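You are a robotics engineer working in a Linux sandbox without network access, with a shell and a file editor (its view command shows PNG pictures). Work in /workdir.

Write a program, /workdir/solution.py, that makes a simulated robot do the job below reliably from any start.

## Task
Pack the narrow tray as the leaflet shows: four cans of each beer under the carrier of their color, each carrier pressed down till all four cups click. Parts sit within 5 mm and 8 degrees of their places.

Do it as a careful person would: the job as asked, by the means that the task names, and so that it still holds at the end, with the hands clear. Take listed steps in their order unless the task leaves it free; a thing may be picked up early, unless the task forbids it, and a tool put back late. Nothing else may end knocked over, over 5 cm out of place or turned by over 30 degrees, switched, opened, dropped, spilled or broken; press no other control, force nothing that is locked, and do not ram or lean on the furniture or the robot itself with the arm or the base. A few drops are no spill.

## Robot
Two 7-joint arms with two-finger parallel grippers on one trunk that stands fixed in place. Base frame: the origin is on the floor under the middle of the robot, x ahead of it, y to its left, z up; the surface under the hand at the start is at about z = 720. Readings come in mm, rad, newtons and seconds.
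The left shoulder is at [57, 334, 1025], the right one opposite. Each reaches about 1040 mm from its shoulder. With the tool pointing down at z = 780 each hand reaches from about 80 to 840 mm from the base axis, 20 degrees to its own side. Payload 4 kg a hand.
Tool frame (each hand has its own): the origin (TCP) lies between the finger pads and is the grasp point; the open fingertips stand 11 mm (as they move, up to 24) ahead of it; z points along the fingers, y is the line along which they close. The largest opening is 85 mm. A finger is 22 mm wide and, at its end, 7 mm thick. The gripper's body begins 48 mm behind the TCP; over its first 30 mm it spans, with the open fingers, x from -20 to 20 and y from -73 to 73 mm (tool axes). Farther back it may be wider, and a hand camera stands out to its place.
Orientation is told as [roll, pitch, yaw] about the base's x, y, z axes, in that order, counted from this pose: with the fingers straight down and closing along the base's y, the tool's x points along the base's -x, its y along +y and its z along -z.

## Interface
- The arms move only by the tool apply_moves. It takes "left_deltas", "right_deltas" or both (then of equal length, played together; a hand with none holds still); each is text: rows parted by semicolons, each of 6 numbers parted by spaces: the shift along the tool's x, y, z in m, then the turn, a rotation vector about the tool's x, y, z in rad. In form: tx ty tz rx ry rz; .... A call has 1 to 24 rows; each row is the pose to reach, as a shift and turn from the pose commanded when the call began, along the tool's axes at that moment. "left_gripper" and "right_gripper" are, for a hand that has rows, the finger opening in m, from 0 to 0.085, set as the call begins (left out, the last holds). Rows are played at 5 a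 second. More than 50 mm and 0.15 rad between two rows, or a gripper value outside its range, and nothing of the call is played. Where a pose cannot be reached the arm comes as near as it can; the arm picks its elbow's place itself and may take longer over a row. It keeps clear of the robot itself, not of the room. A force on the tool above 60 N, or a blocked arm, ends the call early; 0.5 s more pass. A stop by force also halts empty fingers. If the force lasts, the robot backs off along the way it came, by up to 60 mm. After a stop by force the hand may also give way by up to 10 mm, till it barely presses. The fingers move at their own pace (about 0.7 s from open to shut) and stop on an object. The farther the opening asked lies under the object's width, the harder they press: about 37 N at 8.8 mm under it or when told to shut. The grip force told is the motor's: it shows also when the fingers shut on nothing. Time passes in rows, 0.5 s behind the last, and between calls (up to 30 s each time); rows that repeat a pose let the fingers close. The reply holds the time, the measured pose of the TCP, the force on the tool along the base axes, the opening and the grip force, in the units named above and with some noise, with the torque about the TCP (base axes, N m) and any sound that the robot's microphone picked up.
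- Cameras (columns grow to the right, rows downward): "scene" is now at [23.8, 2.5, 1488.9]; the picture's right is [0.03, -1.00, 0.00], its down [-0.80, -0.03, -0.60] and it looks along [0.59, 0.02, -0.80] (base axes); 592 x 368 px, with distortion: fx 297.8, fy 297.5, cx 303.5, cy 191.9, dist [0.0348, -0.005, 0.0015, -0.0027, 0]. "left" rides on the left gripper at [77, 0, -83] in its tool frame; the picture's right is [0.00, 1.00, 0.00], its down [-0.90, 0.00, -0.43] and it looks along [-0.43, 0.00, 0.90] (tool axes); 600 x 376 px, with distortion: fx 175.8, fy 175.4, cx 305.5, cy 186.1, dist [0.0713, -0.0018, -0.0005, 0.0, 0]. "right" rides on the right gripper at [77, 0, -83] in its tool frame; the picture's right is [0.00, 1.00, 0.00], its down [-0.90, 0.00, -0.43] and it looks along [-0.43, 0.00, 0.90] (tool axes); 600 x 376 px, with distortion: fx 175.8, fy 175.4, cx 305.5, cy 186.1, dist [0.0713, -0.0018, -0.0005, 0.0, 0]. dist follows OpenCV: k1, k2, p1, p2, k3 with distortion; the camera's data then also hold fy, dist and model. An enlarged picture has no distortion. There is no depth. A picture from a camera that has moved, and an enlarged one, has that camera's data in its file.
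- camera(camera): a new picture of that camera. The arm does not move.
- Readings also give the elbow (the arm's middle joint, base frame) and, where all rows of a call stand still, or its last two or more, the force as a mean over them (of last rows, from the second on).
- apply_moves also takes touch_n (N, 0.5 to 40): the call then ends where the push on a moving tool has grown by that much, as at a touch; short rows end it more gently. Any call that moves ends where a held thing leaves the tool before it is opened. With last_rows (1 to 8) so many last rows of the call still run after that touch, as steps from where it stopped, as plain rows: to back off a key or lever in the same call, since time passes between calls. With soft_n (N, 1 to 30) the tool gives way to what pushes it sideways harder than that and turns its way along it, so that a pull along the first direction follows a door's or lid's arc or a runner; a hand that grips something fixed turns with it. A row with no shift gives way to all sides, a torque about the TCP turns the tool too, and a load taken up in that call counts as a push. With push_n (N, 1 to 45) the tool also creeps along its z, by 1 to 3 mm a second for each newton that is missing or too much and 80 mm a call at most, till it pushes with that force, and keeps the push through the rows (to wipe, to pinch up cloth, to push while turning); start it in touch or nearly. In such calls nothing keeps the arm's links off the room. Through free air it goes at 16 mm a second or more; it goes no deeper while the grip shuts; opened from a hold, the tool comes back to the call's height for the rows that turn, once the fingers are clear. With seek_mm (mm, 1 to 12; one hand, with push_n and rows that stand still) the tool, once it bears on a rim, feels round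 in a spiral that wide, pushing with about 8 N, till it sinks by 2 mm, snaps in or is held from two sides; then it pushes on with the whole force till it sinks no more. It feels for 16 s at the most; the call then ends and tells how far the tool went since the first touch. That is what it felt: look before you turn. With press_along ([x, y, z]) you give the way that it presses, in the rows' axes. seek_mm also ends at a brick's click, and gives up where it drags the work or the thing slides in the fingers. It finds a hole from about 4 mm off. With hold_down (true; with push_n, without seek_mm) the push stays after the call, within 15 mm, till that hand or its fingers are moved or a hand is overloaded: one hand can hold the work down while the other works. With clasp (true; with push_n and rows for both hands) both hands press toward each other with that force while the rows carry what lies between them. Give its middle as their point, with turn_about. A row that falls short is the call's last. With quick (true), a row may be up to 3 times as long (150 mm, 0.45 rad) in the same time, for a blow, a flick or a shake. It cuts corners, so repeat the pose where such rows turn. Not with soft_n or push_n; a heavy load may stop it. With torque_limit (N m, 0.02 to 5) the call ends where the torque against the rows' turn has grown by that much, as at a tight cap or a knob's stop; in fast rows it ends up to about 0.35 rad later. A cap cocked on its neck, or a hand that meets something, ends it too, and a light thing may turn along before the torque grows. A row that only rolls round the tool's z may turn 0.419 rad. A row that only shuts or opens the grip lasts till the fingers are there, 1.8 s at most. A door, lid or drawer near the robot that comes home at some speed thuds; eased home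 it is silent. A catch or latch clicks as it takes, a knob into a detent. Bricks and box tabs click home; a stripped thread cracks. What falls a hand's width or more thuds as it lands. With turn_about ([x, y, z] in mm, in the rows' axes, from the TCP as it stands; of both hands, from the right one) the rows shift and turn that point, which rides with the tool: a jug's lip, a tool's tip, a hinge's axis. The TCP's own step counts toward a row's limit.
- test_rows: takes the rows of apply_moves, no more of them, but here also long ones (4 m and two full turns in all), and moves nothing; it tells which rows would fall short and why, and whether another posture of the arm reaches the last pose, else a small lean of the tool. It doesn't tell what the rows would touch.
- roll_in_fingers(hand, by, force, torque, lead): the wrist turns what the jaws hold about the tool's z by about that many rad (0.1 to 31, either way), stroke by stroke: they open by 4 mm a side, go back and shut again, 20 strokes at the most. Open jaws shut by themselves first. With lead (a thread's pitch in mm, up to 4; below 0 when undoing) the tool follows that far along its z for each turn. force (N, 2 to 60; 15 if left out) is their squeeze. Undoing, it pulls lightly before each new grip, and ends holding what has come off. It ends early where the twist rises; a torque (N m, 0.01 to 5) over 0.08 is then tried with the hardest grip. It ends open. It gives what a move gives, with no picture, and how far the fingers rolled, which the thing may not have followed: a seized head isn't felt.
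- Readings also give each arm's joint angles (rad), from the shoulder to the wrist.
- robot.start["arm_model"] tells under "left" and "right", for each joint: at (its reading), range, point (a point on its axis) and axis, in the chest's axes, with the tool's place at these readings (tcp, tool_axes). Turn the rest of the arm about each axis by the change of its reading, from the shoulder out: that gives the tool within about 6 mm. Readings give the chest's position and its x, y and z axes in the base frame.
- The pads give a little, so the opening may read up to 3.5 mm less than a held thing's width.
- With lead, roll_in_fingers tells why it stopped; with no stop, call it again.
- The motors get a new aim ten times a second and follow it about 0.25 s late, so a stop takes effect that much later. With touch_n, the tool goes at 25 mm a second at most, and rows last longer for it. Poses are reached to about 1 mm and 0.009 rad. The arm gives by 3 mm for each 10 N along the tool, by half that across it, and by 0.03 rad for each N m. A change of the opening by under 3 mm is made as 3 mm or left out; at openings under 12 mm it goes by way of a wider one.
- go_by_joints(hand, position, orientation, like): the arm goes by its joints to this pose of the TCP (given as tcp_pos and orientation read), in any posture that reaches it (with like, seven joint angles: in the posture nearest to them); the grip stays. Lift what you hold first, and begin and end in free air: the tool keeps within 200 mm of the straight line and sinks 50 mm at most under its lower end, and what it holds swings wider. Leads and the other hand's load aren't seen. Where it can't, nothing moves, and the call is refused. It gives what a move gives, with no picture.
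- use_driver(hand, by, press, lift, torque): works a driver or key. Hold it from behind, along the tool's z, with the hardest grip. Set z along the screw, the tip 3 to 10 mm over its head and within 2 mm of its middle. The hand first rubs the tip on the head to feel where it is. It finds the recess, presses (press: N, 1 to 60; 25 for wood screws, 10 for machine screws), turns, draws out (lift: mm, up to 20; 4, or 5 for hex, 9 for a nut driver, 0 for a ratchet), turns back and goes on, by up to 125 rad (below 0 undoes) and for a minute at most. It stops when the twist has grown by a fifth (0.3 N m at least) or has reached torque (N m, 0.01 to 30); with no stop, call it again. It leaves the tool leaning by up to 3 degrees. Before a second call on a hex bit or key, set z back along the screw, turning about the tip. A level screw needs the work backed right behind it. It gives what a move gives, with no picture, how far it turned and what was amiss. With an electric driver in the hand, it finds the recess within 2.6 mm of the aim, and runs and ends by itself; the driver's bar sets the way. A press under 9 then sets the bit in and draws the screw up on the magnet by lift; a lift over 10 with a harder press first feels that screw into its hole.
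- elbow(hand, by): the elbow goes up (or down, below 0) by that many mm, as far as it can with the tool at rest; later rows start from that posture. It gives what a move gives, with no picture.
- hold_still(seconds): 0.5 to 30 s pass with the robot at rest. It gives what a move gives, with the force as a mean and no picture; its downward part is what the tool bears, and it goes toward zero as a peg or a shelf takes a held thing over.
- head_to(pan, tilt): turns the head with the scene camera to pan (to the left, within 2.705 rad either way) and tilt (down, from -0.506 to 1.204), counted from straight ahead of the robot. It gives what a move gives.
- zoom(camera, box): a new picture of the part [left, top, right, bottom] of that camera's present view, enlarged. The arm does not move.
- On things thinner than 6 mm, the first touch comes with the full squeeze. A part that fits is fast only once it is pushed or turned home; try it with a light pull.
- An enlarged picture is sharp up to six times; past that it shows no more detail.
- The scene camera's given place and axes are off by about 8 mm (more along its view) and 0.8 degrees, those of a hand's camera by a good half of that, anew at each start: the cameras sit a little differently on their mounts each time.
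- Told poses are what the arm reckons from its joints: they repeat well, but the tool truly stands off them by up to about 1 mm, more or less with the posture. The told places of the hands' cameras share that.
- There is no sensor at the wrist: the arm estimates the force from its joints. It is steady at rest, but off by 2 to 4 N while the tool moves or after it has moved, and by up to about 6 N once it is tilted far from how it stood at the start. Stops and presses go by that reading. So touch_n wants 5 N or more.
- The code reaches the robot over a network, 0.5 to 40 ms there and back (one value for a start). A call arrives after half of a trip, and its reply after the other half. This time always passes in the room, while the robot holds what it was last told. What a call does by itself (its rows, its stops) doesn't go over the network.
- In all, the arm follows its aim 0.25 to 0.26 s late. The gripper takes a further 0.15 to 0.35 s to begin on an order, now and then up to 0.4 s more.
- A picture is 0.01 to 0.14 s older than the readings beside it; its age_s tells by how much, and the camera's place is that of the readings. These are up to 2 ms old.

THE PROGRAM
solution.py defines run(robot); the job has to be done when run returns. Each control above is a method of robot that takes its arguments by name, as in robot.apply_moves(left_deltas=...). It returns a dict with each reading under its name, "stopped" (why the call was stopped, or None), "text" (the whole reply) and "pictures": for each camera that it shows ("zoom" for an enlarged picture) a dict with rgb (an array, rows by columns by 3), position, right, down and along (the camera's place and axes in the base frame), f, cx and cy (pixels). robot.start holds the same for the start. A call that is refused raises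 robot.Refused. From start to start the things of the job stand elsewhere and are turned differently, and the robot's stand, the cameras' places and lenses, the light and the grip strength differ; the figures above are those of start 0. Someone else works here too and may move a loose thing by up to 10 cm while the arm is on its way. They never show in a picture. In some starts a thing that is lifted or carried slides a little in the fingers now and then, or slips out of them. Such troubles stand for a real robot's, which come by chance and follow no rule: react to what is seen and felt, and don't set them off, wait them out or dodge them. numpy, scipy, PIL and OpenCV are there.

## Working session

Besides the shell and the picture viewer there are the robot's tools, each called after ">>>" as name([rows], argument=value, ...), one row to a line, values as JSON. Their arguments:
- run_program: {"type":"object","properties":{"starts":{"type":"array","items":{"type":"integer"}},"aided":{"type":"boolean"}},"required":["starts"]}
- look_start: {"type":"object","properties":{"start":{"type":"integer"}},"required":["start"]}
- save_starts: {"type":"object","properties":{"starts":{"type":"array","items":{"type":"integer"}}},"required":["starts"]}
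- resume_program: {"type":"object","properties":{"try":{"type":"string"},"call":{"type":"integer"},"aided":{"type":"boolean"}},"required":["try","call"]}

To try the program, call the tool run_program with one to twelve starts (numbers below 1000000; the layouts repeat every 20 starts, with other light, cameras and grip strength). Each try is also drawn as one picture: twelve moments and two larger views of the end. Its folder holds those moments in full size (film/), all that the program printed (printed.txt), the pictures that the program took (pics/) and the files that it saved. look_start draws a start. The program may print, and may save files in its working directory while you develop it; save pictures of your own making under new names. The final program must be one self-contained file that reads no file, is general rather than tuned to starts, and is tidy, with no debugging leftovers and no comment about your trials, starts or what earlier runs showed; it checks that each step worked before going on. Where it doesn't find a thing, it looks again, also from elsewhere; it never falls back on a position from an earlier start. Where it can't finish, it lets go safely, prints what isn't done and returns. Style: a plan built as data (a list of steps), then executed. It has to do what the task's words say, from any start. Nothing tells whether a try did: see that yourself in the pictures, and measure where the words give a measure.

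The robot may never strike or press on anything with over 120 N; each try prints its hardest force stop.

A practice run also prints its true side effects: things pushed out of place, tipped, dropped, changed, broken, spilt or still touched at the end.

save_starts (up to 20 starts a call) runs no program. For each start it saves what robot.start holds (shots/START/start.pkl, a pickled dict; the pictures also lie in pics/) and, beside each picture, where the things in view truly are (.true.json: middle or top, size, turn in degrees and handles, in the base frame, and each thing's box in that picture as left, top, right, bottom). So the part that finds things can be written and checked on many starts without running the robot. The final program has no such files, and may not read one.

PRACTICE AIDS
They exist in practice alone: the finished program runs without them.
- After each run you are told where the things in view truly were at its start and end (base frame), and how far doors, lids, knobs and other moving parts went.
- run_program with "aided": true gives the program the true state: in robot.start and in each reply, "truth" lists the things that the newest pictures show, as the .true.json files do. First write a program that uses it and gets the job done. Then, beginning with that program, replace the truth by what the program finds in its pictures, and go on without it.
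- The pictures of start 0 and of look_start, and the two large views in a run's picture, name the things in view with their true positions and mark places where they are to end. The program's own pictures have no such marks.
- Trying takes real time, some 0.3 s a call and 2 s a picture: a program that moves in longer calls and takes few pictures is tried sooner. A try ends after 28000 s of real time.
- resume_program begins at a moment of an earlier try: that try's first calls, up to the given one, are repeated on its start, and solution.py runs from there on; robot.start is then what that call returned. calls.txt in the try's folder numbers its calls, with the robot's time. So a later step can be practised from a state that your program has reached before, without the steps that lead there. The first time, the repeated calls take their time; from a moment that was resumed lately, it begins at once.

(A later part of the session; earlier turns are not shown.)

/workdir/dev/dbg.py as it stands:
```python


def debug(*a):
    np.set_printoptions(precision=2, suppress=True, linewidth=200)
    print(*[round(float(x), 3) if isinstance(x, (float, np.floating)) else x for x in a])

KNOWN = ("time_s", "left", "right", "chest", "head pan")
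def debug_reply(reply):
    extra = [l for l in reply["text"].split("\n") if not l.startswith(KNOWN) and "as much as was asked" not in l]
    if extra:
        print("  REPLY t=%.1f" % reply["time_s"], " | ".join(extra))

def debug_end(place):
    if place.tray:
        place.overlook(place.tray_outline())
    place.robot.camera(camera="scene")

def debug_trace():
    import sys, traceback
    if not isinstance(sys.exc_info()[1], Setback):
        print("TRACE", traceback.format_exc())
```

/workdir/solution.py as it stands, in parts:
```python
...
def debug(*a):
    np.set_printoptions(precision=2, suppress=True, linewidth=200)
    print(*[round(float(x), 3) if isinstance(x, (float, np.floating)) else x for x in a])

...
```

View /workdir/runs/028_start4/film.png

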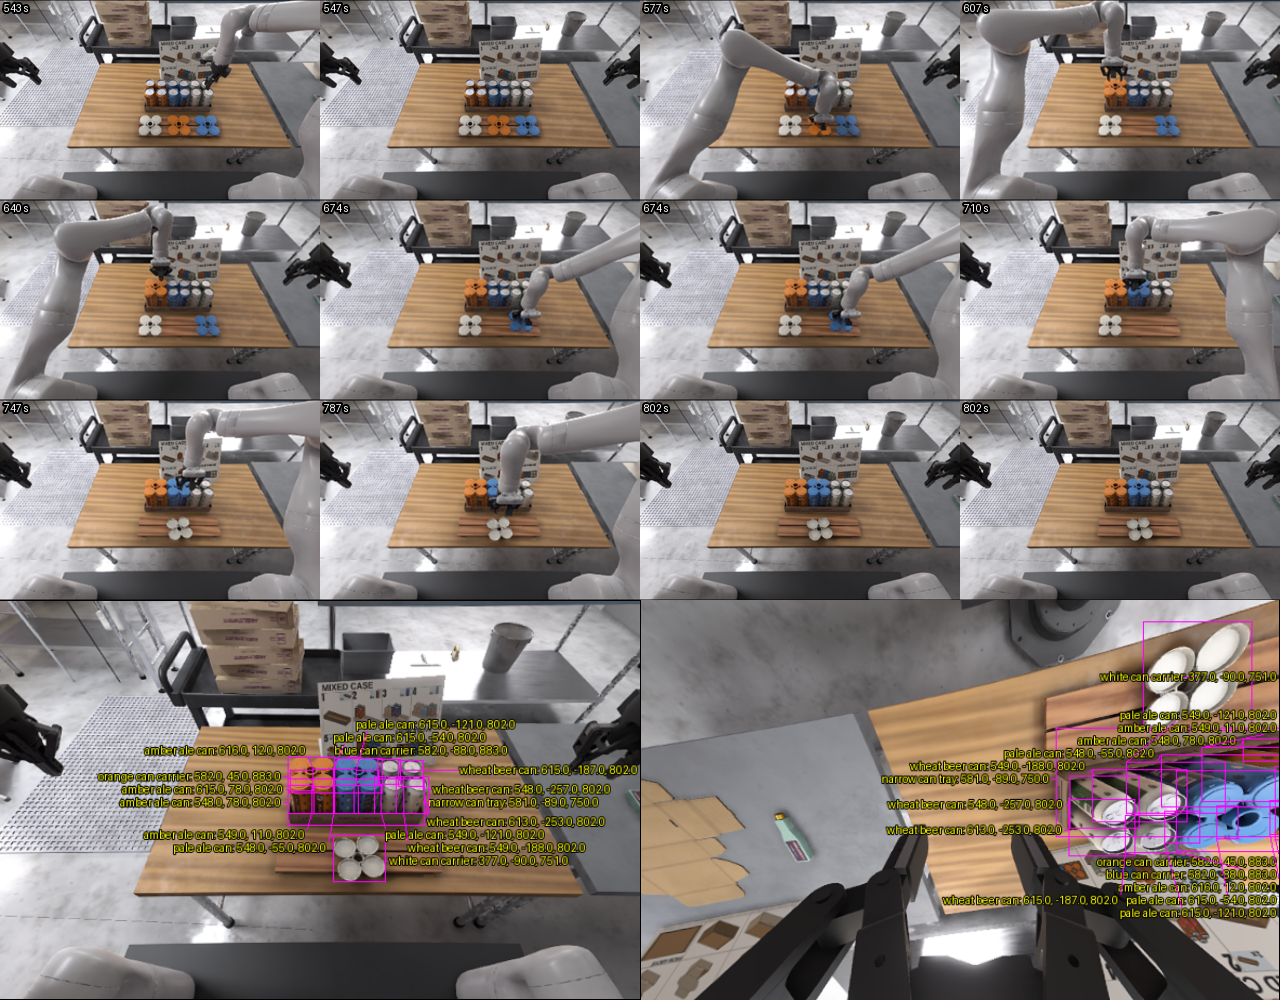

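```bash
cd /workdir/dev; mkdir -p old/v48; cp p[0-9]_*.py old/v48/; cat > final.sh <<'E'
#!/bin/bash
cd /workdir/dev; cat p[0-9]_*.py | grep -v '^\s*debug[a-z_]*(' > ../solution.py; python3 lint.py ../solution.py
E
chmod +x final.sh; cat > lint.py <<'E'
import ast,sys,re,builtins
src=open(sys.argv[1]).read(); tree=ast.parse(src); lines=src.split('\n')
print(len(lines),'lines; debug mentions',len(re.findall('debug',src)))
for i,l in enumerate(lines,1):
    if len(l)>120: print('long',i,len(l))
    if l!=l.rstrip(): print('trailing',i)
words=re.findall(r'[A-Za-z_]\w*',re.sub(r'"""[\s\S]*?"""|#.*','',src))
from collections import Counter; c=Counter(words)
for n in ast.walk(tree):
    if isinstance(n,(ast.FunctionDef,ast.ClassDef)) and c[n.name]<2 and n.name not in('run','__init__'): print('unused def',n.name)
    if isinstance(n,ast.FunctionDef):
        st={x.id for x in ast.walk(n) if isinstance(x,ast.Name) and isinstance(x.ctx,ast.Store)}|{a.arg for a in n.args.args}
        ld={x.id for x in ast.walk(n) if isinstance(x,ast.Name) and isinstance(x.ctx,ast.Load)}
        for v in st-ld-{'_','self'}: print('unused',v,'in',n.name)
top=set()
for n in tree.body:
    if isinstance(n,ast.Assign):
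        for x in ast.walk(n):
            if isinstance(x,ast.Name) and isinstance(x.ctx,ast.Store):
                top.add(x.id)
                if c[x.id]<2: print('unused const',x.id)
    elif isinstance(n,(ast.Import,ast.ImportFrom)):
        for a in n.names:
            nm=a.asname or a.name; top.add(nm)
            if c[nm]<2: print('unused import',nm)
    elif isinstance(n,(ast.FunctionDef,ast.ClassDef)): top.add(n.name)
for n in tree.body:
    if isinstance(n,(ast.FunctionDef,ast.ClassDef)):
        loc={x.id for x in ast.walk(n) if isinstance(x,ast.Name) and isinstance(x.ctx,ast.Store)}|{x.arg for x in ast.walk(n) if isinstance(x,ast.arg)}|{x.name for x in ast.walk(n) if isinstance(x,(ast.FunctionDef,ast.ExceptHandler))}
        for x in ast.walk(n):
            if isinstance(x,ast.Name) and x.id not in loc|top|set(dir(builtins)): print('undefined',x.id,n.name)
attrs=Counter(x.attr for x in ast.walk(tree) if isinstance(x,ast.Attribute) and isinstance(x.ctx,ast.Load))
for x in ast.walk(tree):
    if isinstance(x,ast.Attribute) and isinstance(x.ctx,ast.Store) and not attrs[x.attr]: print('attr never read',x.attr)
    if isinstance(x,ast.AnnAssign) and not attrs[x.target.id]: print('field never read',x.target.id)
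for m in re.finditer(r'\n\n\n\n+',src): print('blank lines at',src[:m.start()].count('\n'))
E
./final.sh
```

```text
2043 lines; debug mentions 0
long 443 122
long 593 121
long 650 125
long 652 125
long 999 122
long 1012 125
long 1063 122
long 1223 121
long 1253 124
long 1381 124
long 1686 122
long 1809 125
long 1812 127
long 1815 131
long 1979 124
long 2009 121
unused eye in leaflet_outline
unused height in descend
unused touched in raise_can
unused first in press_carrier
field never read scale
```

```bash
cd /workdir/dev; for n in 443 593 650 652 999 1012 1063 1223 1253 1381 1686 1809 1812 1815 1979 2009; do sed -n "${n}p" ../solution.py; done; grep -n "scale" p2_lid.py | head -20; sed -n '/^def descend/,/^def column_is_packed/p' p8_cans.py
```

```text
        return replace(self, centre=self.centre + shift, axes=Rotation.from_rotvec(turn + 0 * UP).as_matrix() @ self.axes)
    fits = [fit_carrier(view, replace(poses[which[at]], centre=grid[at]), lids, 6.0) for at in peaks(best, 21, 0.13, 10)]
        shape = cv2.fillConvexPoly(np.zeros((2 * reach + 1,) * 2, np.float32), cv2.convexHull(np.rint(cells).astype(int)), 1)
        beside = cv2.filter2D(unlike.clip(0), -1, cv2.dilate(shape, np.ones((7, 7))) - shape, borderType=cv2.BORDER_CONSTANT)
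        corners = np.array([middle[:2] - TABLE_SIZE + 65, middle[:2] + TABLE_SIZE - 65, *(point[:2] for point in points)])
        from_walls = np.maximum(-self.tray.outside(points, TRAY_INSIDE), self.tray.outside(points, TRAY_INSIDE + TRAY_WALLS))
        return View(self.robot.zoom(camera="scene", box=zoom_box(self.head, points))["pictures"]["zoom"], self.head_mount)
                tops += list(self.head.at_height(carrier.to_base(lifted(CORNERS, 0.0)), z + CUP_OVER_LID - CLICK_TRAVEL))
        self.note_carriers(found, [(self.overlook(level_grid(low, high, 20.0, z)), low, high, z) for low, high, z in boxes])
        return self.poses(np.linspace(0, distances(self.path)[-1], 8), (self.can.centre - self.pick.place) @ self.pick.axes)
    return can.to_base(arm * UP) + lifted(np.outer(ahead - ahead[0], unit(bearing(can.axes[:, 2]))), heights - heights[0])
    for hand, yaw, tilt in itertools.product(place.hands, np.radians(np.arange(-150, 151, 7.5)), np.radians([0, 8, 15, 22])):
        gap = min(place.gaps(pose.place + outline @ pose.axes.T, place.lids()).min() for pose in poses[:2]) if slack > 0 else 0
            options.append((max(0, 50 - slack) / 10 + 10 * tilt + 0.5 * abs(yaw) + max(0, 20 - gap) / 5 + 60 * askew, hand, poses))
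            width, opening = (2 * CAN_RADIUS, JUST_OPEN) if isinstance(hand.load, HeldCan) else (2 * RING_RADIUS, RING_OPEN)
                 Step(f"press the {name} carrier till its four cups click", press_carrier, carrier_is_pressed, (group,))]
7:    scale: float
12:def lid_edges(view, centre, scale=1.0, spread=0.0):
18:    points = lifted(centre[:2] + ways * (radii * scale + signs * spread)[:, None],
19:                    centre[2] - PANEL_DEPTH * scale * (signs < 0))
27:    """The lid near `guess`, or None. It is taken to lie at the guess's height; its `scale` is over
29:    centre, scale, spread = np.array(guess, float), 1.0, 0.0
32:        edges, band = lid_edges(view, centre, scale, spread)
37:        scale, spread = scale + change[2] / RIM_RADIUS, spread + change[3]
39:    if share < 0.6 or abs(scale - 1) > 0.12 or abs(spread) > 1.5 * blur:
42:    panel = np.median(view.colours(lifted(centre[:2] + ways[wide] * 18.5 * scale, centre[2] - PANEL_DEPTH)), 0)
43:    groove = np.median(view.colours(lifted(centre[:2] + ways[wide] * 24.3 * scale, centre[2] - 2)))
47:    shoulder = view.colours(lifted(centre[:2] + facing * 30.5 * scale, centre[2] - 12))
48:    return Lid(centre, scale, share, colour_name(np.median(shoulder, 0), 0.6))
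def descend(hand, spot, levels, floor):
    """Lowers the held can over a spot, level by level, until it hangs just above the floor."""
    for level in [*levels, floor + 4]:
        hand.centre(hand.load.foot, spot)
        if level < hand.to_base(hand.load.foot)[2] - 2 and lower_can(hand, level):
            height = hand.to_base(hand.load.foot)[2] - floor
            hand.load.slide = seen_drop(hand) - hand.load.first_drop
            debug(" touched at", height, "slide", hand.load.slide, hand.reading("contact_force"))
            if hand.to_base(hand.load.foot)[2] > floor + 3:
                raise Setback("the can met something on the way down")
            hand.move(hand.aim.shifted(z=4))
            return


def set_can_down(place, plan):
    """Stands the held can at its target, lets go and draws the fingers up."""
    hand, tray, others = plan.hand, place.tray, place.lids(without=plan.can)
    floor = plan.target[2] - CAN_HEIGHT
    if place.in_tray(plan.target):
        seen, share = fit_tray(place.overlook(place.tray_outline()), tray, others + [hand.to_base(hand.load.lid)],
                               place.in_tray_axes(place.packed(without=plan.can)))
        debug(" over slot", seen.to_base(tray.to_own(plan.target)) - plan.target[:2], share, "slide", hand.load.slide)
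        if share < 0.5 or norm(seen.to_base(tray.to_own(plan.target)) - plan.target[:2]) > 2.5:
            raise Setback("the tray doesn't lie as it did")
    descend(hand, plan.path[-1] - hand.bias, [place.lid_level + 2, tray.centre[2] + 6], floor)
    hand.centre(hand.load.foot, plan.target[:2] - hand.bias)
    touched = lower_can(hand, floor - 7, 6.0, 1.5)
    debug(" set", touched, hand.to_base(hand.load.foot) - plan.target + CAN_HEIGHT * UP, hand.bias, hand.reading("contact_force"))
    if not touched:
        raise Setback("the can didn't reach the floor")
    hand.load = None
    hand.grip(finger_room(place, plan.target, others)[0])
    hand.move(hand.aim.shifted(z=60), step=12.0)


def move_can(place, plans):
    """Carries out the first plan that is in reach, and learns from where the can then stands."""
    plan = first_in_reach(plans)
    pick_can(place, plan)
    carry_can(place, plan)
    set_can_down(place, plan)
    plan.can.centre = plan.target
    place.survey()
    miss = min((lid[:2] - plan.target[:2] for lid in place.lids()), key=norm)
    if norm(miss) < 4 and place.in_tray(plan.target):
        plan.hand.bias = np.clip(plan.hand.bias + 0.5 * miss, -2, 2)


def column_is_packed(place, column):
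```

```bash
cd /workdir/dev && ls && cat final.sh && cat build.sh && cat lint.py && wc -l p[0-9]_*.py && ./final.sh
```

```text
base.py
build.sh
dbg.py
e1.py
e10.py
e11.py
e12.py
e13.py
e14.py
e15.py
e16.py
e17.py
e18.py
e2.py
e3.py
e4.py
e6.py
e7.py
e8.py
e9.py
final.sh
lay.py
lib0.py
lint.py
m1.py
mount0.pkl
mount0_old.pkl
old
p0_head.py
p1_view.py
p2_lid.py
p3_tray.py
p4_a_solid.py
p4_b_leaflet.py
p4_carrier.py
p4_fallen.py
p5_hand.py
p6_cell.py
p7_routes.py
p8_cans.py
p8_lying.py
p9_carriers.py
p9_plan.py
res.py
rig.py
sab.py
sab2.py
t1.py
t10.py
t11.py
t12.py
t13.py
t14.py
t15.py
t16.py
t17.py
t18.py
t19.py
t2.py
t20.py
t21.py
t22.py
t23.py
t24.py
t25.py
t26.py
t27.py
t28.py
t29.py
t3.py
t30.py
t31.py
t32.py
t33.py
t34.py
t35.py
t36.py
t37.py
t38.py
t39.py
t4.py
t40.py
t41.py
t42.py
t43.py
t44.py
t45.py
t46.py
t47.py
t48.py
t49.py
t5.py
t50.py
t51.py
t6.py
t7.py
t8.py
t9.py
v0.py
#!/bin/bash
cd /workdir/dev; cat p[0-9]_*.py | grep -v '^\s*debug[a-z_]*(' > ../solution.py; python3 lint.py ../solution.py
#!/bin/bash
cd /workdir/dev; cat p[0-9]_*.py dbg.py "$@" > ../solution.py; python3 -c "import ast;ast.parse(open('/workdir/solution.py').read())"
import ast,sys,re,builtins
src=open(sys.argv[1]).read(); tree=ast.parse(src); lines=src.split('\n')
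print(len(lines),'lines; debug mentions',len(re.findall('debug',src)))
for i,l in enumerate(lines,1):
    if len(l)>120: print('long',i,len(l))
    if l!=l.rstrip(): print('trailing',i)
words=re.findall(r'[A-Za-z_]\w*',re.sub(r'"""[\s\S]*?"""|#.*','',src))
from collections import Counter; c=Counter(words)
for n in ast.walk(tree):
    if isinstance(n,(ast.FunctionDef,ast.ClassDef)) and c[n.name]<2 and n.name not in('run','__init__'): print('unused def',n.name)
    if isinstance(n,ast.FunctionDef):
        st={x.id for x in ast.walk(n) if isinstance(x,ast.Name) and isinstance(x.ctx,ast.Store)}|{a.arg for a in n.args.args}
        ld={x.id for x in ast.walk(n) if isinstance(x,ast.Name) and isinstance(x.ctx,ast.Load)}
        for v in st-ld-{'_','self'}: print('unused',v,'in',n.name)
top=set()
for n in tree.body:
    if isinstance(n,ast.Assign):
        for x in ast.walk(n):
            if isinstance(x,ast.Name) and isinstance(x.ctx,ast.Store):
                top.add(x.id)
                if c[x.id]<2: print('unused const',x.id)
    elif isinstance(n,(ast.Import,ast.ImportFrom)):
        for a in n.names:
            nm=a.asname or a.name; top.add(nm)
            if c[nm]<2: print('unused import',nm)
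    elif isinstance(n,(ast.FunctionDef,ast.ClassDef)): top.add(n.name)
for n in tree.body:
    if isinstance(n,(ast.FunctionDef,ast.ClassDef)):
        loc={x.id for x in ast.walk(n) if isinstance(x,ast.Name) and isinstance(x.ctx,ast.Store)}|{x.arg for x in ast.walk(n) if isinstance(x,ast.arg)}|{x.name for x in ast.walk(n) if isinstance(x,(ast.FunctionDef,ast.ExceptHandler))}
        for x in ast.walk(n):
            if isinstance(x,ast.Name) and x.id not in loc|top|set(dir(builtins)): print('undefined',x.id,n.name)
attrs=Counter(x.attr for x in ast.walk(tree) if isinstance(x,ast.Attribute) and isinstance(x.ctx,ast.Load))
for x in ast.walk(tree):
    if isinstance(x,ast.Attribute) and isinstance(x.ctx,ast.Store) and not attrs[x.attr]: print('attr never read',x.attr)
    if isinstance(x,ast.AnnAssign) and not attrs[x.target.id]: print('field never read',x.target.id)
for m in re.finditer(r'\n\n\n\n+',src): print('blank lines at',src[:m.start()].count('\n'))
    79 p0_head.py
   183 p1_view.py
    80 p2_lid.py
    75 p3_tray.py
    73 p4_a_solid.py
    57 p4_b_leaflet.py
    49 p4_carrier.py
    79 p4_fallen.py
   239 p5_hand.py
   385 p6_cell.py
    66 p7_routes.py
   311 p8_cans.py
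   133 p8_lying.py
   182 p9_carriers.py
    88 p9_plan.py
  2079 total
2043 lines; debug mentions 0
long 443 122
long 593 121
long 650 125
long 652 125
long 999 122
long 1012 125
long 1063 122
long 1223 121
long 1253 124
long 1381 124
long 1686 122
long 1809 125
long 1812 127
long 1815 131
long 1979 124
long 2009 121
unused eye in leaflet_outline
unused height in descend
unused touched in raise_can
unused first in press_carrier
field never read scale
```

```bash
cd /workdir/dev && for f in p0_head.py p1_view.py p2_lid.py p3_tray.py p4_a_solid.py; do echo "#### $f"; cat -n $f | sed 's/^ *//' ; done
```

```text
#### p0_head.py
1	"""Pack a mixed case: twelve cans into the tray as the leaflet shows, then a carrier on each four.
2	
3	Lengths are in mm and angles in rad, in the robot's base frame unless told otherwise.
4	"""
5	import itertools
6	import math
7	from dataclasses import dataclass, replace
8	from typing import Callable
9	
10	import cv2
11	import numpy as np
12	from scipy import ndimage, sparse
13	from scipy.optimize import least_squares
14	from scipy.sparse.csgraph import dijkstra
15	from scipy.spatial.transform import Rotation
16	
17	BEERS = ("blue", "white", "orange")        # from the coldest colour to the warmest
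18	CAN_RADIUS, CAN_HEIGHT = 33.0, 156.5
19	RIM_RADIUS, PANEL_RADIUS, PANEL_DEPTH = 25.65, 23.15, 4.1
20	TRAY_INSIDE = np.array([68.5, 202.4])      # half sizes, across and along
21	TRAY_WALLS = np.array([3.0, 5.5])
22	TRAY_HEIGHT, TRAY_FLOOR, PITCH = 59.2, 3.0, 67.0
23	CUP_RADIUS, CUP_SHOULDER, SKIRT_RADIUS, SKIRT_DEPTH = 30.3, 1.0, 31.5, 10.0
24	DISC_RADIUS, RING_BORE, RING_RADIUS, RING_HEIGHT = 24.0, 13.4, 17.8, 12.1
25	CUP_OVER_LID, CLICK_TRAVEL = 4.6, 1.4      # a cup's top over its can's lid, and how far it sinks
26	RACK_SIZE, RACK_CUP_HEIGHT = np.array([66.0, 242.0]), 31.0
27	CORNERS = np.array([[1, 1], [-1, 1], [-1, -1], [1, -1]]) * PITCH / 2
28	UP = np.array([0.0, 0.0, 1.0])
29	
30	
31	def unit(angle):
32	    return np.stack([np.cos(angle), np.sin(angle)], -1)
33	
34	
35	def lifted(xy, z):
36	    xy = np.asarray(xy, float)
37	    return np.concatenate([xy[..., :2], np.broadcast_to(z, xy.shape[:-1])[..., None]], -1)
38	
39	
40	def norm(v):
41	    return np.linalg.norm(v, axis=-1)
42	
43	
44	def turned(xy, angle):
45	    c, s = math.cos(angle), math.sin(angle)
46	    return np.asarray(xy, float) @ np.array([[c, s], [-s, c]])
47	
48	
49	def bearing(v):
50	    return math.atan2(v[1], v[0])
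51	
52	
53	def wrapped(angle, period=2 * math.pi):
54	    return (angle + period / 2) % period - period / 2
55	
56	
57	@dataclass
58	class Frame:
59	    """The place and turn of a thing that lies level."""
60	    centre: np.ndarray
61	    yaw: float
62	
63	    def to_base(self, xy):
64	        return self.centre[:2] + turned(xy, self.yaw)
65	
66	    def to_own(self, xy):
67	        return turned(np.asarray(xy)[..., :2] - self.centre[:2], -self.yaw)
68	
69	    def outside(self, xy, half_sizes):
70	        """How far points lie outside a box of these half sizes; below zero if they are inside."""
71	        return (np.abs(self.to_own(xy)) - half_sizes).max(-1)
72	
73	
74	def fitted_frame(owns, points, z):
75	    """The frame in which the points lie most nearly at the places `owns`."""
76	    owns, points = np.asarray(owns), np.asarray(points)[:, :2]
77	    products = (owns - owns.mean(0)).T @ (points - points.mean(0))
78	    yaw = math.atan2(products[0, 1] - products[1, 0], np.trace(products))
79	    return Frame(lifted(points.mean(0) - turned(owns.mean(0), yaw), z), yaw)
#### p1_view.py
1	
2	# ---------------------------------------------------------------- pictures
3	
4	class View:
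5	    """A picture with its camera; `mount` is the camera's shift and turn from its told place."""
6	
7	    def __init__(self, picture, mount=np.zeros(6)):
8	        self.rgb = np.asarray(picture["rgb"], np.float32)
9	        self.size = np.array(self.rgb.shape[1::-1])
10	        self.told_place = np.array(picture["position"], float)
11	        self.told_axes = Rotation.from_matrix(
12	            np.array([picture["right"], picture["down"], picture["along"]], float).T).as_matrix()
13	        self.focal = np.array([picture["f"], picture.get("fy", picture["f"])], float)
14	        self.centre = np.array([picture["cx"], picture["cy"]], float)
15	        self.dist = np.array(picture.get("dist", np.zeros(5)), float)
16	        self.gripper = None
17	        self.remount(mount)
18	
19	    def remount(self, mount):
20	        self.place = self.told_place + self.told_axes @ mount[:3]
21	        self.axes = self.told_axes @ Rotation.from_rotvec(mount[3:]).as_matrix()
22	
23	    def project(self, points):
24	        local = (np.asarray(points, float) - self.place) @ self.axes
25	        depth = np.maximum(local[..., 2], 1e-3)
26	        x, y = np.clip(local[..., 0] / depth, -3, 3), np.clip(local[..., 1] / depth, -3, 3)
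27	        k1, k2, p1, p2, k3 = self.dist
28	        r = x * x + y * y
29	        gain = 1 + r * (k1 + r * (k2 + r * k3))
30	        bent = np.stack([x * gain + 2 * p1 * x * y + p2 * (r + 2 * x * x),
31	                         y * gain + p1 * (r + 2 * y * y) + 2 * p2 * x * y], -1)
32	        return np.where(r[..., None] < 6, bent * self.focal + self.centre, -1e4)
33	
34	    def shows(self, points, border=2):
35	        pixels = self.project(points)
36	        return np.all((pixels >= border) & (pixels <= self.size - 1 - border), -1)
37	
38	    def sees(self, points, lids=()):
39	        """Which points are in the picture, hidden neither by the cans under these lids nor by the
40	        camera's own gripper."""
41	        clear, rays = self.shows(points, 4), self.place - points
42	        for lid in lids:
43	            ends = np.clip((lid[2] - np.array([[CAN_HEIGHT], [0]]) - points[:, 2]) / rays[:, 2], 0, 1)
44	            along = ((lid - points)[:, :2] * rays[:, :2]).sum(1) / np.maximum(norm(rays[:, :2]) ** 2, 1e-6)
45	            nearest = points + np.clip(along, *ends)[:, None] * rays
46	            clear &= (norm((nearest - lid)[:, :2]) > CAN_RADIUS + 1.5) | (points[:, 2] > lid[2] - 10)
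47	        if self.gripper:
48	            place, axes, boxes = self.gripper
49	            starts, rays = (points - place) @ axes, rays @ axes + 1e-9
50	            for box in boxes:
51	                cuts = (box[:, None] + np.array([-3, 3])[:, None, None] - starts) / rays
52	                clear &= np.maximum(cuts.min(0).max(1), 0) > np.minimum(cuts.max(0).min(1), 1)
53	        return clear
54	
55	    def colours(self, points):
56	        pixels = self.project(points).astype(np.float32)
57	        grid = pixels.reshape(-1, pixels.shape[-2], 2)
58	        found = cv2.remap(self.rgb, grid, None, cv2.INTER_CUBIC, borderMode=cv2.BORDER_REPLICATE)
59	        return np.clip(found, 0, 255).reshape(pixels.shape[:-1] + (3,))
60	
61	    def grain(self, point):
62	        """The mm that one pixel covers at this point."""
63	        return ((point - self.place) @ self.axes[:, 2]) / self.focal[0]
64	
65	    def at_height(self, point, z):
66	        """The point at height z that lies on the same line of sight."""
67	        return self.place + (point - self.place) * (z - self.place[2]) / (point[..., 2:] - self.place[2])
68	
69	
70	def level_grid(low, high, step, z):
71	    xs, ys = np.arange(low[0], high[0], step), np.arange(low[1], high[1], step)
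72	    return lifted(np.stack(np.meshgrid(xs, ys, indexing="ij"), -1), z)
73	
74	
75	def peaks(score, spacing, least, most):
76	    found = np.argwhere((score == ndimage.maximum_filter(score, spacing)) & (score > least))
77	    return sorted(map(tuple, found), key=lambda at: -score[at])[:most]
78	
79	
80	def crest(profiles):
81	    """For each row the place of its highest value, to a fraction of a sample, and that value."""
82	    rows = np.arange(len(profiles))
83	    at = np.clip(profiles.argmax(1), 1, profiles.shape[1] - 2)
84	    left, mid, right = profiles[rows, at - 1], profiles[rows, at], profiles[rows, at + 1]
85	    bend = np.minimum(left - 2 * mid + right, -1e-9)
86	    return at + np.clip(0.5 * (left - right) / bend, -1, 1), mid
87	
88	
89	def robust_solve(design, values, weights, scale):
90	    """Weighted least squares that drops outliers; gives the solution and the residuals."""
91	    trust = weights
92	    for width in (3.0, 2.0, 1.5, 1.0, 1.0, 1.0):
93	        root = np.sqrt(trust)
94	        solution = np.linalg.lstsq(design * root[:, None], values * root, rcond=None)[0]
95	        residuals = values - design @ solution
96	        trust = weights / (1 + (residuals / (width * scale)) ** 2) ** 2
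97	    return solution, residuals
98	
99	
100	def circle_votes(image, valid, step, radii):
101	    """How well the edges round each pixel line up with circles of these radii (1 at best)."""
102	    smooth = cv2.GaussianBlur(np.log(image + 12), (0, 0), 0.8)
103	    down, across = cv2.Sobel(smooth, cv2.CV_32F, 0, 1), cv2.Sobel(smooth, cv2.CV_32F, 1, 0)
104	    power = (down ** 2 + across ** 2).sum(-1) + 0.15
105	    stretch = (down ** 2 - across ** 2).sum(-1) / power * valid
106	    shear = (2 * down * across).sum(-1) / power * valid
107	    reach = int(radii[1] / step) + 1
108	    i, j = np.mgrid[-reach:reach + 1, -reach:reach + 1]
109	    ring = (np.hypot(i, j) * step >= radii[0]) & (np.hypot(i, j) * step <= radii[1])
110	    ring, twice = ring / ring.sum(), 2 * np.arctan2(j, i)
111	    return (cv2.filter2D(stretch, -1, ring * np.cos(twice), borderType=cv2.BORDER_CONSTANT)
112	            + cv2.filter2D(shear, -1, ring * np.sin(twice), borderType=cv2.BORDER_CONSTANT))
113	
114	
115	def warmth(rgb):
116	    return math.log((rgb[0] + 4) / (rgb[2] + 4))
117	
118	
119	def colour_name(rgb, least_orange):
120	    return "orange" if warmth(rgb) > least_orange else "blue" if warmth(rgb) < -0.25 else "white"
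121	
122	
123	def trial_grid(*axes):
124	    """All combinations of the (reach, step) ranges, one row each."""
125	    ranges = [np.arange(-int(reach / step), int(reach / step) + 1) * step for reach, step in axes]
126	    return np.stack(np.meshgrid(*ranges), -1).reshape(-1, len(axes))
127	
128	
129	@dataclass
130	class Edges:
131	    """Points on a model's level edges. Along `normals` it gets brighter (sign 1), darker (-1) or
132	    just changes (0); `design` tells how far each point moves that way with each parameter."""
133	    points: np.ndarray
134	    normals: np.ndarray
135	    signs: np.ndarray
136	    design: np.ndarray
137	    visible: np.ndarray
138	
139	
140	def match_edges(view, edges, trials, blur, contrast):
141	    """The change of parameters that lays the edges on the picture's, and which of them are there."""
142	    points, normals, signs, design = (part[edges.visible] for part in
143	                                      (edges.points, edges.normals, edges.signs, edges.design))
144	    found = np.zeros(len(edges.points), bool)
145	    if len(points) < 20:
146	        return np.zeros(design.shape[1]), found
147	    expected, step = trials @ design.T, blur / 3
148	    count = int((np.abs(expected).max() + 5 * blur) / step)
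149	    offsets = np.arange(-count, count + 1) * step
150	    samples = points[:, None] + lifted(normals, 0.0)[:, None] * offsets[None, :, None]
151	    colours = view.colours(samples)
152	    slope = ndimage.gaussian_filter1d(colours, 3, axis=1, order=1) * 3
153	    response = np.where(signs[:, None] == 0, np.sqrt((slope ** 2).mean(-1)), slope.mean(-1) * signs[:, None])
154	    level = ndimage.gaussian_filter1d(colours.mean(-1), 6, axis=1) + 12
155	    inside = view.shows(samples, 4)
156	    strongest = ndimage.maximum_filter1d(np.abs(response), 15, axis=1) + 1e-6
157	    vote = np.tanh(strongest / level / (2 * contrast)) * response / strongest * inside
158	    rows = np.arange(len(points))
159	    columns = np.rint(expected / step).astype(int) + count
160	    change = trials[vote[rows, columns].sum(1).argmax()]
161	    for _ in range(2):
162	        middle = np.clip(np.rint(design @ change / step).astype(int) + count, 5, 2 * count - 5)
163	        at, strength = crest(response[rows[:, None], middle[:, None] + np.arange(-5, 6)])
164	        weights = np.clip(strength / level[rows, middle] / (2 * contrast), 0, 1)
165	        weights *= inside[rows, middle] & (np.abs(at - 5) < 4.5)
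166	        misses = (middle + at - 5 - count) * step - design @ change
167	        more, residuals = robust_solve(np.r_[design, 0.3 * np.eye(len(change))], np.r_[misses, 0 * change],
168	                                       np.r_[weights, np.ones(len(change))], 0.8 * blur)
169	        change = change + more
170	    found[edges.visible] = (np.abs(residuals[:len(points)]) < 0.8 * blur) & (weights > 0.5)
171	    return change, found
172	
173	
174	def joined(parts):
175	    return Edges(*(np.concatenate([getattr(part, name) for part in parts])
176	                   for name in ("points", "normals", "signs", "design", "visible")))
177	
178	
179	def rigid_design(points, normals, centre, arm):
180	    """Edge motion for a shift in x, a shift in y and a turn that moves a point at `arm` by 1 mm."""
181	    levers = (points - centre)[:, :2] / arm
182	    return np.c_[normals, levers[:, 0] * normals[:, 1] - levers[:, 1] * normals[:, 0]]
183	
#### p2_lid.py
1	
2	# ---------------------------------------------------------------- cans
3	
4	@dataclass
5	class Lid:
6	    centre: np.ndarray
7	    scale: float
8	    share: float
9	    colour: str
10	
11	
12	def lid_edges(view, centre, scale=1.0, spread=0.0):
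13	    """The two circles that bound the dark band between a lid's rim and its sunken panel, and the
14	    band's apparent width; the parameters are x, y, the radius and a widening of the band."""
15	    ways = np.tile(unit(np.linspace(0, 2 * math.pi, 60, endpoint=False)), (2, 1))
16	    signs = np.repeat([1.0, -1.0], 60)
17	    radii = np.where(signs > 0, RIM_RADIUS, PANEL_RADIUS)
18	    points = lifted(centre[:2] + ways * (radii * scale + signs * spread)[:, None],
19	                    centre[2] - PANEL_DEPTH * scale * (signs < 0))
20	    away = (centre[:2] - view.place[:2]) / max(view.place[2] - centre[2], 1.0)
21	    band = RIM_RADIUS - PANEL_RADIUS + PANEL_DEPTH * ways @ away
22	    plain = band > max(0.6, 0.9 * view.grain(centre))
23	    return Edges(points, ways, signs, np.c_[ways, radii / RIM_RADIUS, signs], plain), band
24	
25	
26	def fit_lid(view, guess, search=4.0):
27	    """The lid near `guess`, or None. It is taken to lie at the guess's height; its `scale` is over
28	    1 if it is nearer than that."""
29	    centre, scale, spread = np.array(guess, float), 1.0, 0.0
30	    blur, step = max(0.45, 0.9 * view.grain(centre)), max(0.7, search / 12)
31	    for trials in (trial_grid((search, step), (search, step), (2.1, 0.7), (0, 1)), np.zeros((1, 4))):
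32	        edges, band = lid_edges(view, centre, scale, spread)
33	        wanted = edges.visible
34	        edges.visible = wanted & view.shows(edges.points, 4)
35	        change, found = match_edges(view, edges, trials, blur, 0.03)
36	        centre[:2] += change[:2]
37	        scale, spread = scale + change[2] / RIM_RADIUS, spread + change[3]
38	    ways, share = edges.normals, found.sum() / max(wanted.sum(), 1)
39	    if share < 0.6 or abs(scale - 1) > 0.12 or abs(spread) > 1.5 * blur:
40	        return None
41	    wide = wanted & (band >= np.median(band))
42	    panel = np.median(view.colours(lifted(centre[:2] + ways[wide] * 18.5 * scale, centre[2] - PANEL_DEPTH)), 0)
43	    groove = np.median(view.colours(lifted(centre[:2] + ways[wide] * 24.3 * scale, centre[2] - 2)))
44	    if abs(warmth(panel)) > 0.45 or groove > 0.8 * panel.mean():
45	        return None
46	    facing = ways[band <= np.percentile(band, 35)]
47	    shoulder = view.colours(lifted(centre[:2] + facing * 30.5 * scale, centre[2] - 12))
48	    return Lid(centre, scale, share, colour_name(np.median(shoulder, 0), 0.6))
49	
50	
51	def find_lids(view, low, high, z, least_share=0.8):
52	    """All lids of standing cans that the view shows within a box of the table."""
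53	    step = 1.5
54	    grid = level_grid(low, high, step, z)
55	    valid = view.shows(grid).astype(np.float32)
56	    votes = circle_votes(view.colours(grid), valid, step, (22.0, 28.0))
57	    lids = []
58	    for at in peaks(votes * valid, 15, 0.22, 40):
59	        lid = fit_lid(view, grid[at], 6.0)
60	        if lid and lid.share > least_share and all(norm(lid.centre - other.centre) > 40 for other in lids):
61	            lids.append(lid)
62	    return lids
63	
64	
65	def lid_drop(view, centre, most=26.0):
66	    """How far straight below `centre` a close view shows a lid; None if it shows none there."""
67	    across, fits = unit(bearing(centre - view.place) + math.pi / 2), []
68	    for drop in np.arange(0.0, most, 4.0):
69	        for trials in (trial_grid((2.5, 0.25), (0.5, 0.25), (0, 1)), np.zeros((1, 3))):
70	            edges = lid_edges(view, centre - drop * UP)[0]
71	            rays = view.place - edges.points
72	            edges.design = np.c_[(rays[:, :2] * edges.normals).sum(1) / rays[:, 2], edges.normals @ across, edges.signs]
73	            edges.signs = np.maximum(edges.signs, 0)
74	            edges.visible &= view.shows(edges.points, 4)
75	            change, found = match_edges(view, edges, trials, 0.5, 0.02)
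76	            drop += change[0]
77	        fits.append((found.sum() / max(edges.visible.sum(), 40), drop))
78	    share, drop = max(fits)
79	    debug("lid_drop", share, drop)
80	    return drop if share > 0.45 else None
#### p3_tray.py
1	
2	# ---------------------------------------------------------------- tray
3	
4	def tray_edges(view, tray):
5	    """The inner and outer edges of the tray's rim, which is brighter than the wall seen below it."""
6	    parts = []
7	    for axis in (0, 1):
8	        runs = np.arange(6 - TRAY_INSIDE[1 - axis], TRAY_INSIDE[1 - axis] - 5, (5.0, 2.5)[axis])
9	        for side in (1, -1):
10	            for outward in (1, -1):
11	                own = np.zeros((len(runs), 2))
12	                own[:, axis] = side * (TRAY_INSIDE[axis] + TRAY_WALLS[axis] * (outward > 0))
13	                own[:, 1 - axis] = runs
14	                points = lifted(tray.to_base(own), tray.centre[2])
15	                normals = np.tile(turned(np.eye(2)[axis] * side * outward, tray.yaw), (len(runs), 1))
16	                slope = ((view.place - points)[:, :2] * normals).sum(1) / (view.place[2] - tray.centre[2])
17	                design = rigid_design(points, normals, tray.centre, 200.0)
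18	                parts.append(Edges(points, normals, -1.0 * (slope > 0.06), design, np.ones(len(runs), bool)))
19	    return joined(parts)
20	
21	
22	def fit_tray(view, guess, lids, packed=(), search=4.0):
23	    """Fits the tray's rim, together with the `packed` lids (given in the tray's own axes), where
24	    the cans under `lids` don't hide it. Gives the tray and the share of its edges that is there."""
25	    tray, share = guess, 0.0
26	    blur = max(0.6, 0.9 * view.grain(guess.centre))
27	    step = max(0.8, search / 8)
28	    for trials in (trial_grid(*[(search, step)] * 3), trial_grid(*[(1.0, 0.5)] * 3)):
29	        parts = [tray_edges(view, tray)]
30	        for own in packed:
31	            lid = lifted(tray.to_base(own), tray.centre[2] - TRAY_HEIGHT + TRAY_FLOOR + CAN_HEIGHT)
32	            parts.append(lid_edges(view, lid)[0])
33	            parts[-1].design = rigid_design(parts[-1].points, parts[-1].normals, tray.centre, 200.0)
34	        edges = joined(parts)
35	        edges.visible &= view.sees(edges.points, lids)
36	        change, found = match_edges(view, edges, trials, blur, 0.015)
37	        tray = Frame(tray.centre + [*change[:2], 0], tray.yaw + change[2] / 200)
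38	        sure, ends = edges.visible & (edges.signs != 0), np.abs(edges.normals @ unit(tray.yaw)) < 0.7
39	        share = min(found[part].sum() / max(part.sum(), 30) for part in (sure & ends, sure & ~ends))
40	    return tray, share
41	
42	
43	def follow_cans(tray, packed, lids):
44	    """Where the tray lies if the `packed` cans (in its own axes) have moved with it to some of the lids."""
45	    first = packed[0]
46	    span, lids, options = max((own - first for own in packed), key=norm), np.array(lids)[:, :2], [(np.inf, tray)]
47	    for a, b in itertools.permutations(lids, 2):
48	        yaw = wrapped(bearing(b - a) - bearing(span))
49	        moved = Frame(lifted(a - turned(first, yaw), tray.centre[2]), yaw)
50	        if abs(yaw - tray.yaw) < 0.7:
51	            options.append((np.minimum(norm(moved.to_base(packed)[:, None] - lids).min(1), 10).sum(), moved))
52	    return min(options, key=lambda option: option[0])[1]
53	
54	
55	def find_tray(view, low, high, z, lids):
56	    """The place within a box of the table that looks most like the tray's rim."""
57	    step = 2.0
58	    grid = level_grid(np.array(low) - (110, 230), np.array(high) + (110, 230), step, z)
59	    valid = view.sees(grid.reshape(-1, 3), lids).reshape(grid.shape[:2])
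60	    light = cv2.GaussianBlur(np.log(view.colours(grid).mean(-1) + 12), (0, 0), 0.8)
61	    slopes = [np.tanh(slope / 0.05) * valid for slope in np.gradient(light)]
62	    middle, guesses = lifted((np.array(low) + high) / 2, z), []
63	    for yaw in np.radians(np.arange(-30, 30.1, 1.0)):
64	        edges = tray_edges(view, Frame(middle, yaw))
65	        cells = np.rint((edges.points - middle)[:, :2] / step).astype(int) + (90, 120)
66	        score = 0
67	        for axis, slope in enumerate(slopes):
68	            kernel = np.zeros((181, 241), np.float32)
69	            np.add.at(kernel, tuple(cells.T), edges.signs * edges.normals[:, axis])
70	            score = score + cv2.filter2D(slope, -1, kernel, borderType=cv2.BORDER_CONSTANT)
71	        guesses += [(score[at], Frame(grid[at], yaw)) for at in peaks(score, 9, 0, 2)]
72	    guesses.sort(key=lambda guess: -guess[0])
73	    fits = [fit_tray(view, guess, lids, search=6.0) for _, guess in guesses[:5]]
74	    return max(fits, key=lambda fit: fit[1], default=(Frame(middle, 0.0), 0))[0]
75	
#### p4_a_solid.py
1	
2	# ---------------------------------------------------------------- things that may lean
3	
4	@dataclass
5	class Solid:
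6	    """A carrier or a can in any pose; the last of the `axes` points to its top."""
7	    centre: np.ndarray
8	    axes: np.ndarray
9	    share: float = 0.0
10	    colour: str = ""
11	
12	    @property
13	    def yaw(self):
14	        return bearing(self.axes[:2, 0] + [self.axes[1, 1], -self.axes[0, 1]])
15	
16	    @property
17	    def lean(self):
18	        return math.acos(np.clip(self.axes[2, 2], -1, 1))
19	
20	    def to_base(self, points):
21	        return self.centre + points @ self.axes.T
22	
23	    def to_own(self, points):
24	        return (points - self.centre) @ self.axes
25	
26	    def nudged(self, shift=0.0, turn=0.0):
27	        return replace(self, centre=self.centre + shift, axes=Rotation.from_rotvec(turn + 0 * UP).as_matrix() @ self.axes)
28	
29	
30	def level_solid(centre, yaw):
31	    return Solid(np.array(centre, float), np.eye(3)).nudged(turn=yaw * UP)
32	
33	
34	def solid_edges(view, solid, outline, lids):
35	    """The edges that `outline` gives for the camera's place, as points, tangents and signs in the solid's
36	    own axes. The parameters are shifts along x, y and the line of sight, and three turns."""
37	    own, tangents, signs = (np.concatenate(part) for part in zip(*outline(solid.to_own(view.place))))
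38	    points = solid.to_base(own)
39	    rays = points - view.place
40	
41	    def apparent(motion):
42	        return motion[..., :2] - motion[..., 2:] * rays[:, :2] / rays[:, 2:]
43	
44	    normals = turned(apparent(tangents @ solid.axes.T), -math.pi / 2)
45	    normals /= norm(normals)[:, None] + 1e-9
46	    motions = [*np.eye(3)[:2], (view.place - solid.centre) / 70]
47	    motions += [np.cross(axis, points - solid.centre) / 50 for axis in np.eye(3)]
48	    design = np.stack([(apparent(motion) * normals).sum(1) for motion in motions], 1)
49	    return Edges(points, normals, signs, design, view.sees(points, lids))
50	
51	
52	def fit_solid(view, solid, outline, lids, search):
53	    """Lays a solid's outline on the picture's edges; its `share` tells how much of it is there."""
54	    blur, step = max(0.6, 0.9 * view.grain(solid.centre)), max(1.0, search / 5)
55	    coarse = trial_grid((search, step), (search, step), (3, 1.5), (0, 1), (0, 1), (search, step))
56	    for trials in (coarse, *[trial_grid(*[(size, size)] * 6) for size in (2.0, 1.5, 1.0)], np.zeros((1, 6))):
57	        edges = solid_edges(view, solid, outline, lids)
58	        change, found = match_edges(view, edges, trials, blur, 0.015)
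59	        solid = solid.nudged([*change[:2], 0] + (view.place - solid.centre) * change[2] / 70, change[3:] / 50)
60	        solid.share = found.sum() / max(edges.visible.sum(), 80)
61	        if solid.share < 0.25:
62	            break
63	    return solid
64	
65	
66	def best_fit(fits):
67	    """The best of the fits that aren't None; a good one ends the search."""
68	    best = None
69	    for fit in filter(None, fits):
70	        best = fit if not best or fit.share > best.share else best
71	        if best.share > 0.75:
72	            break
73	    return best
```

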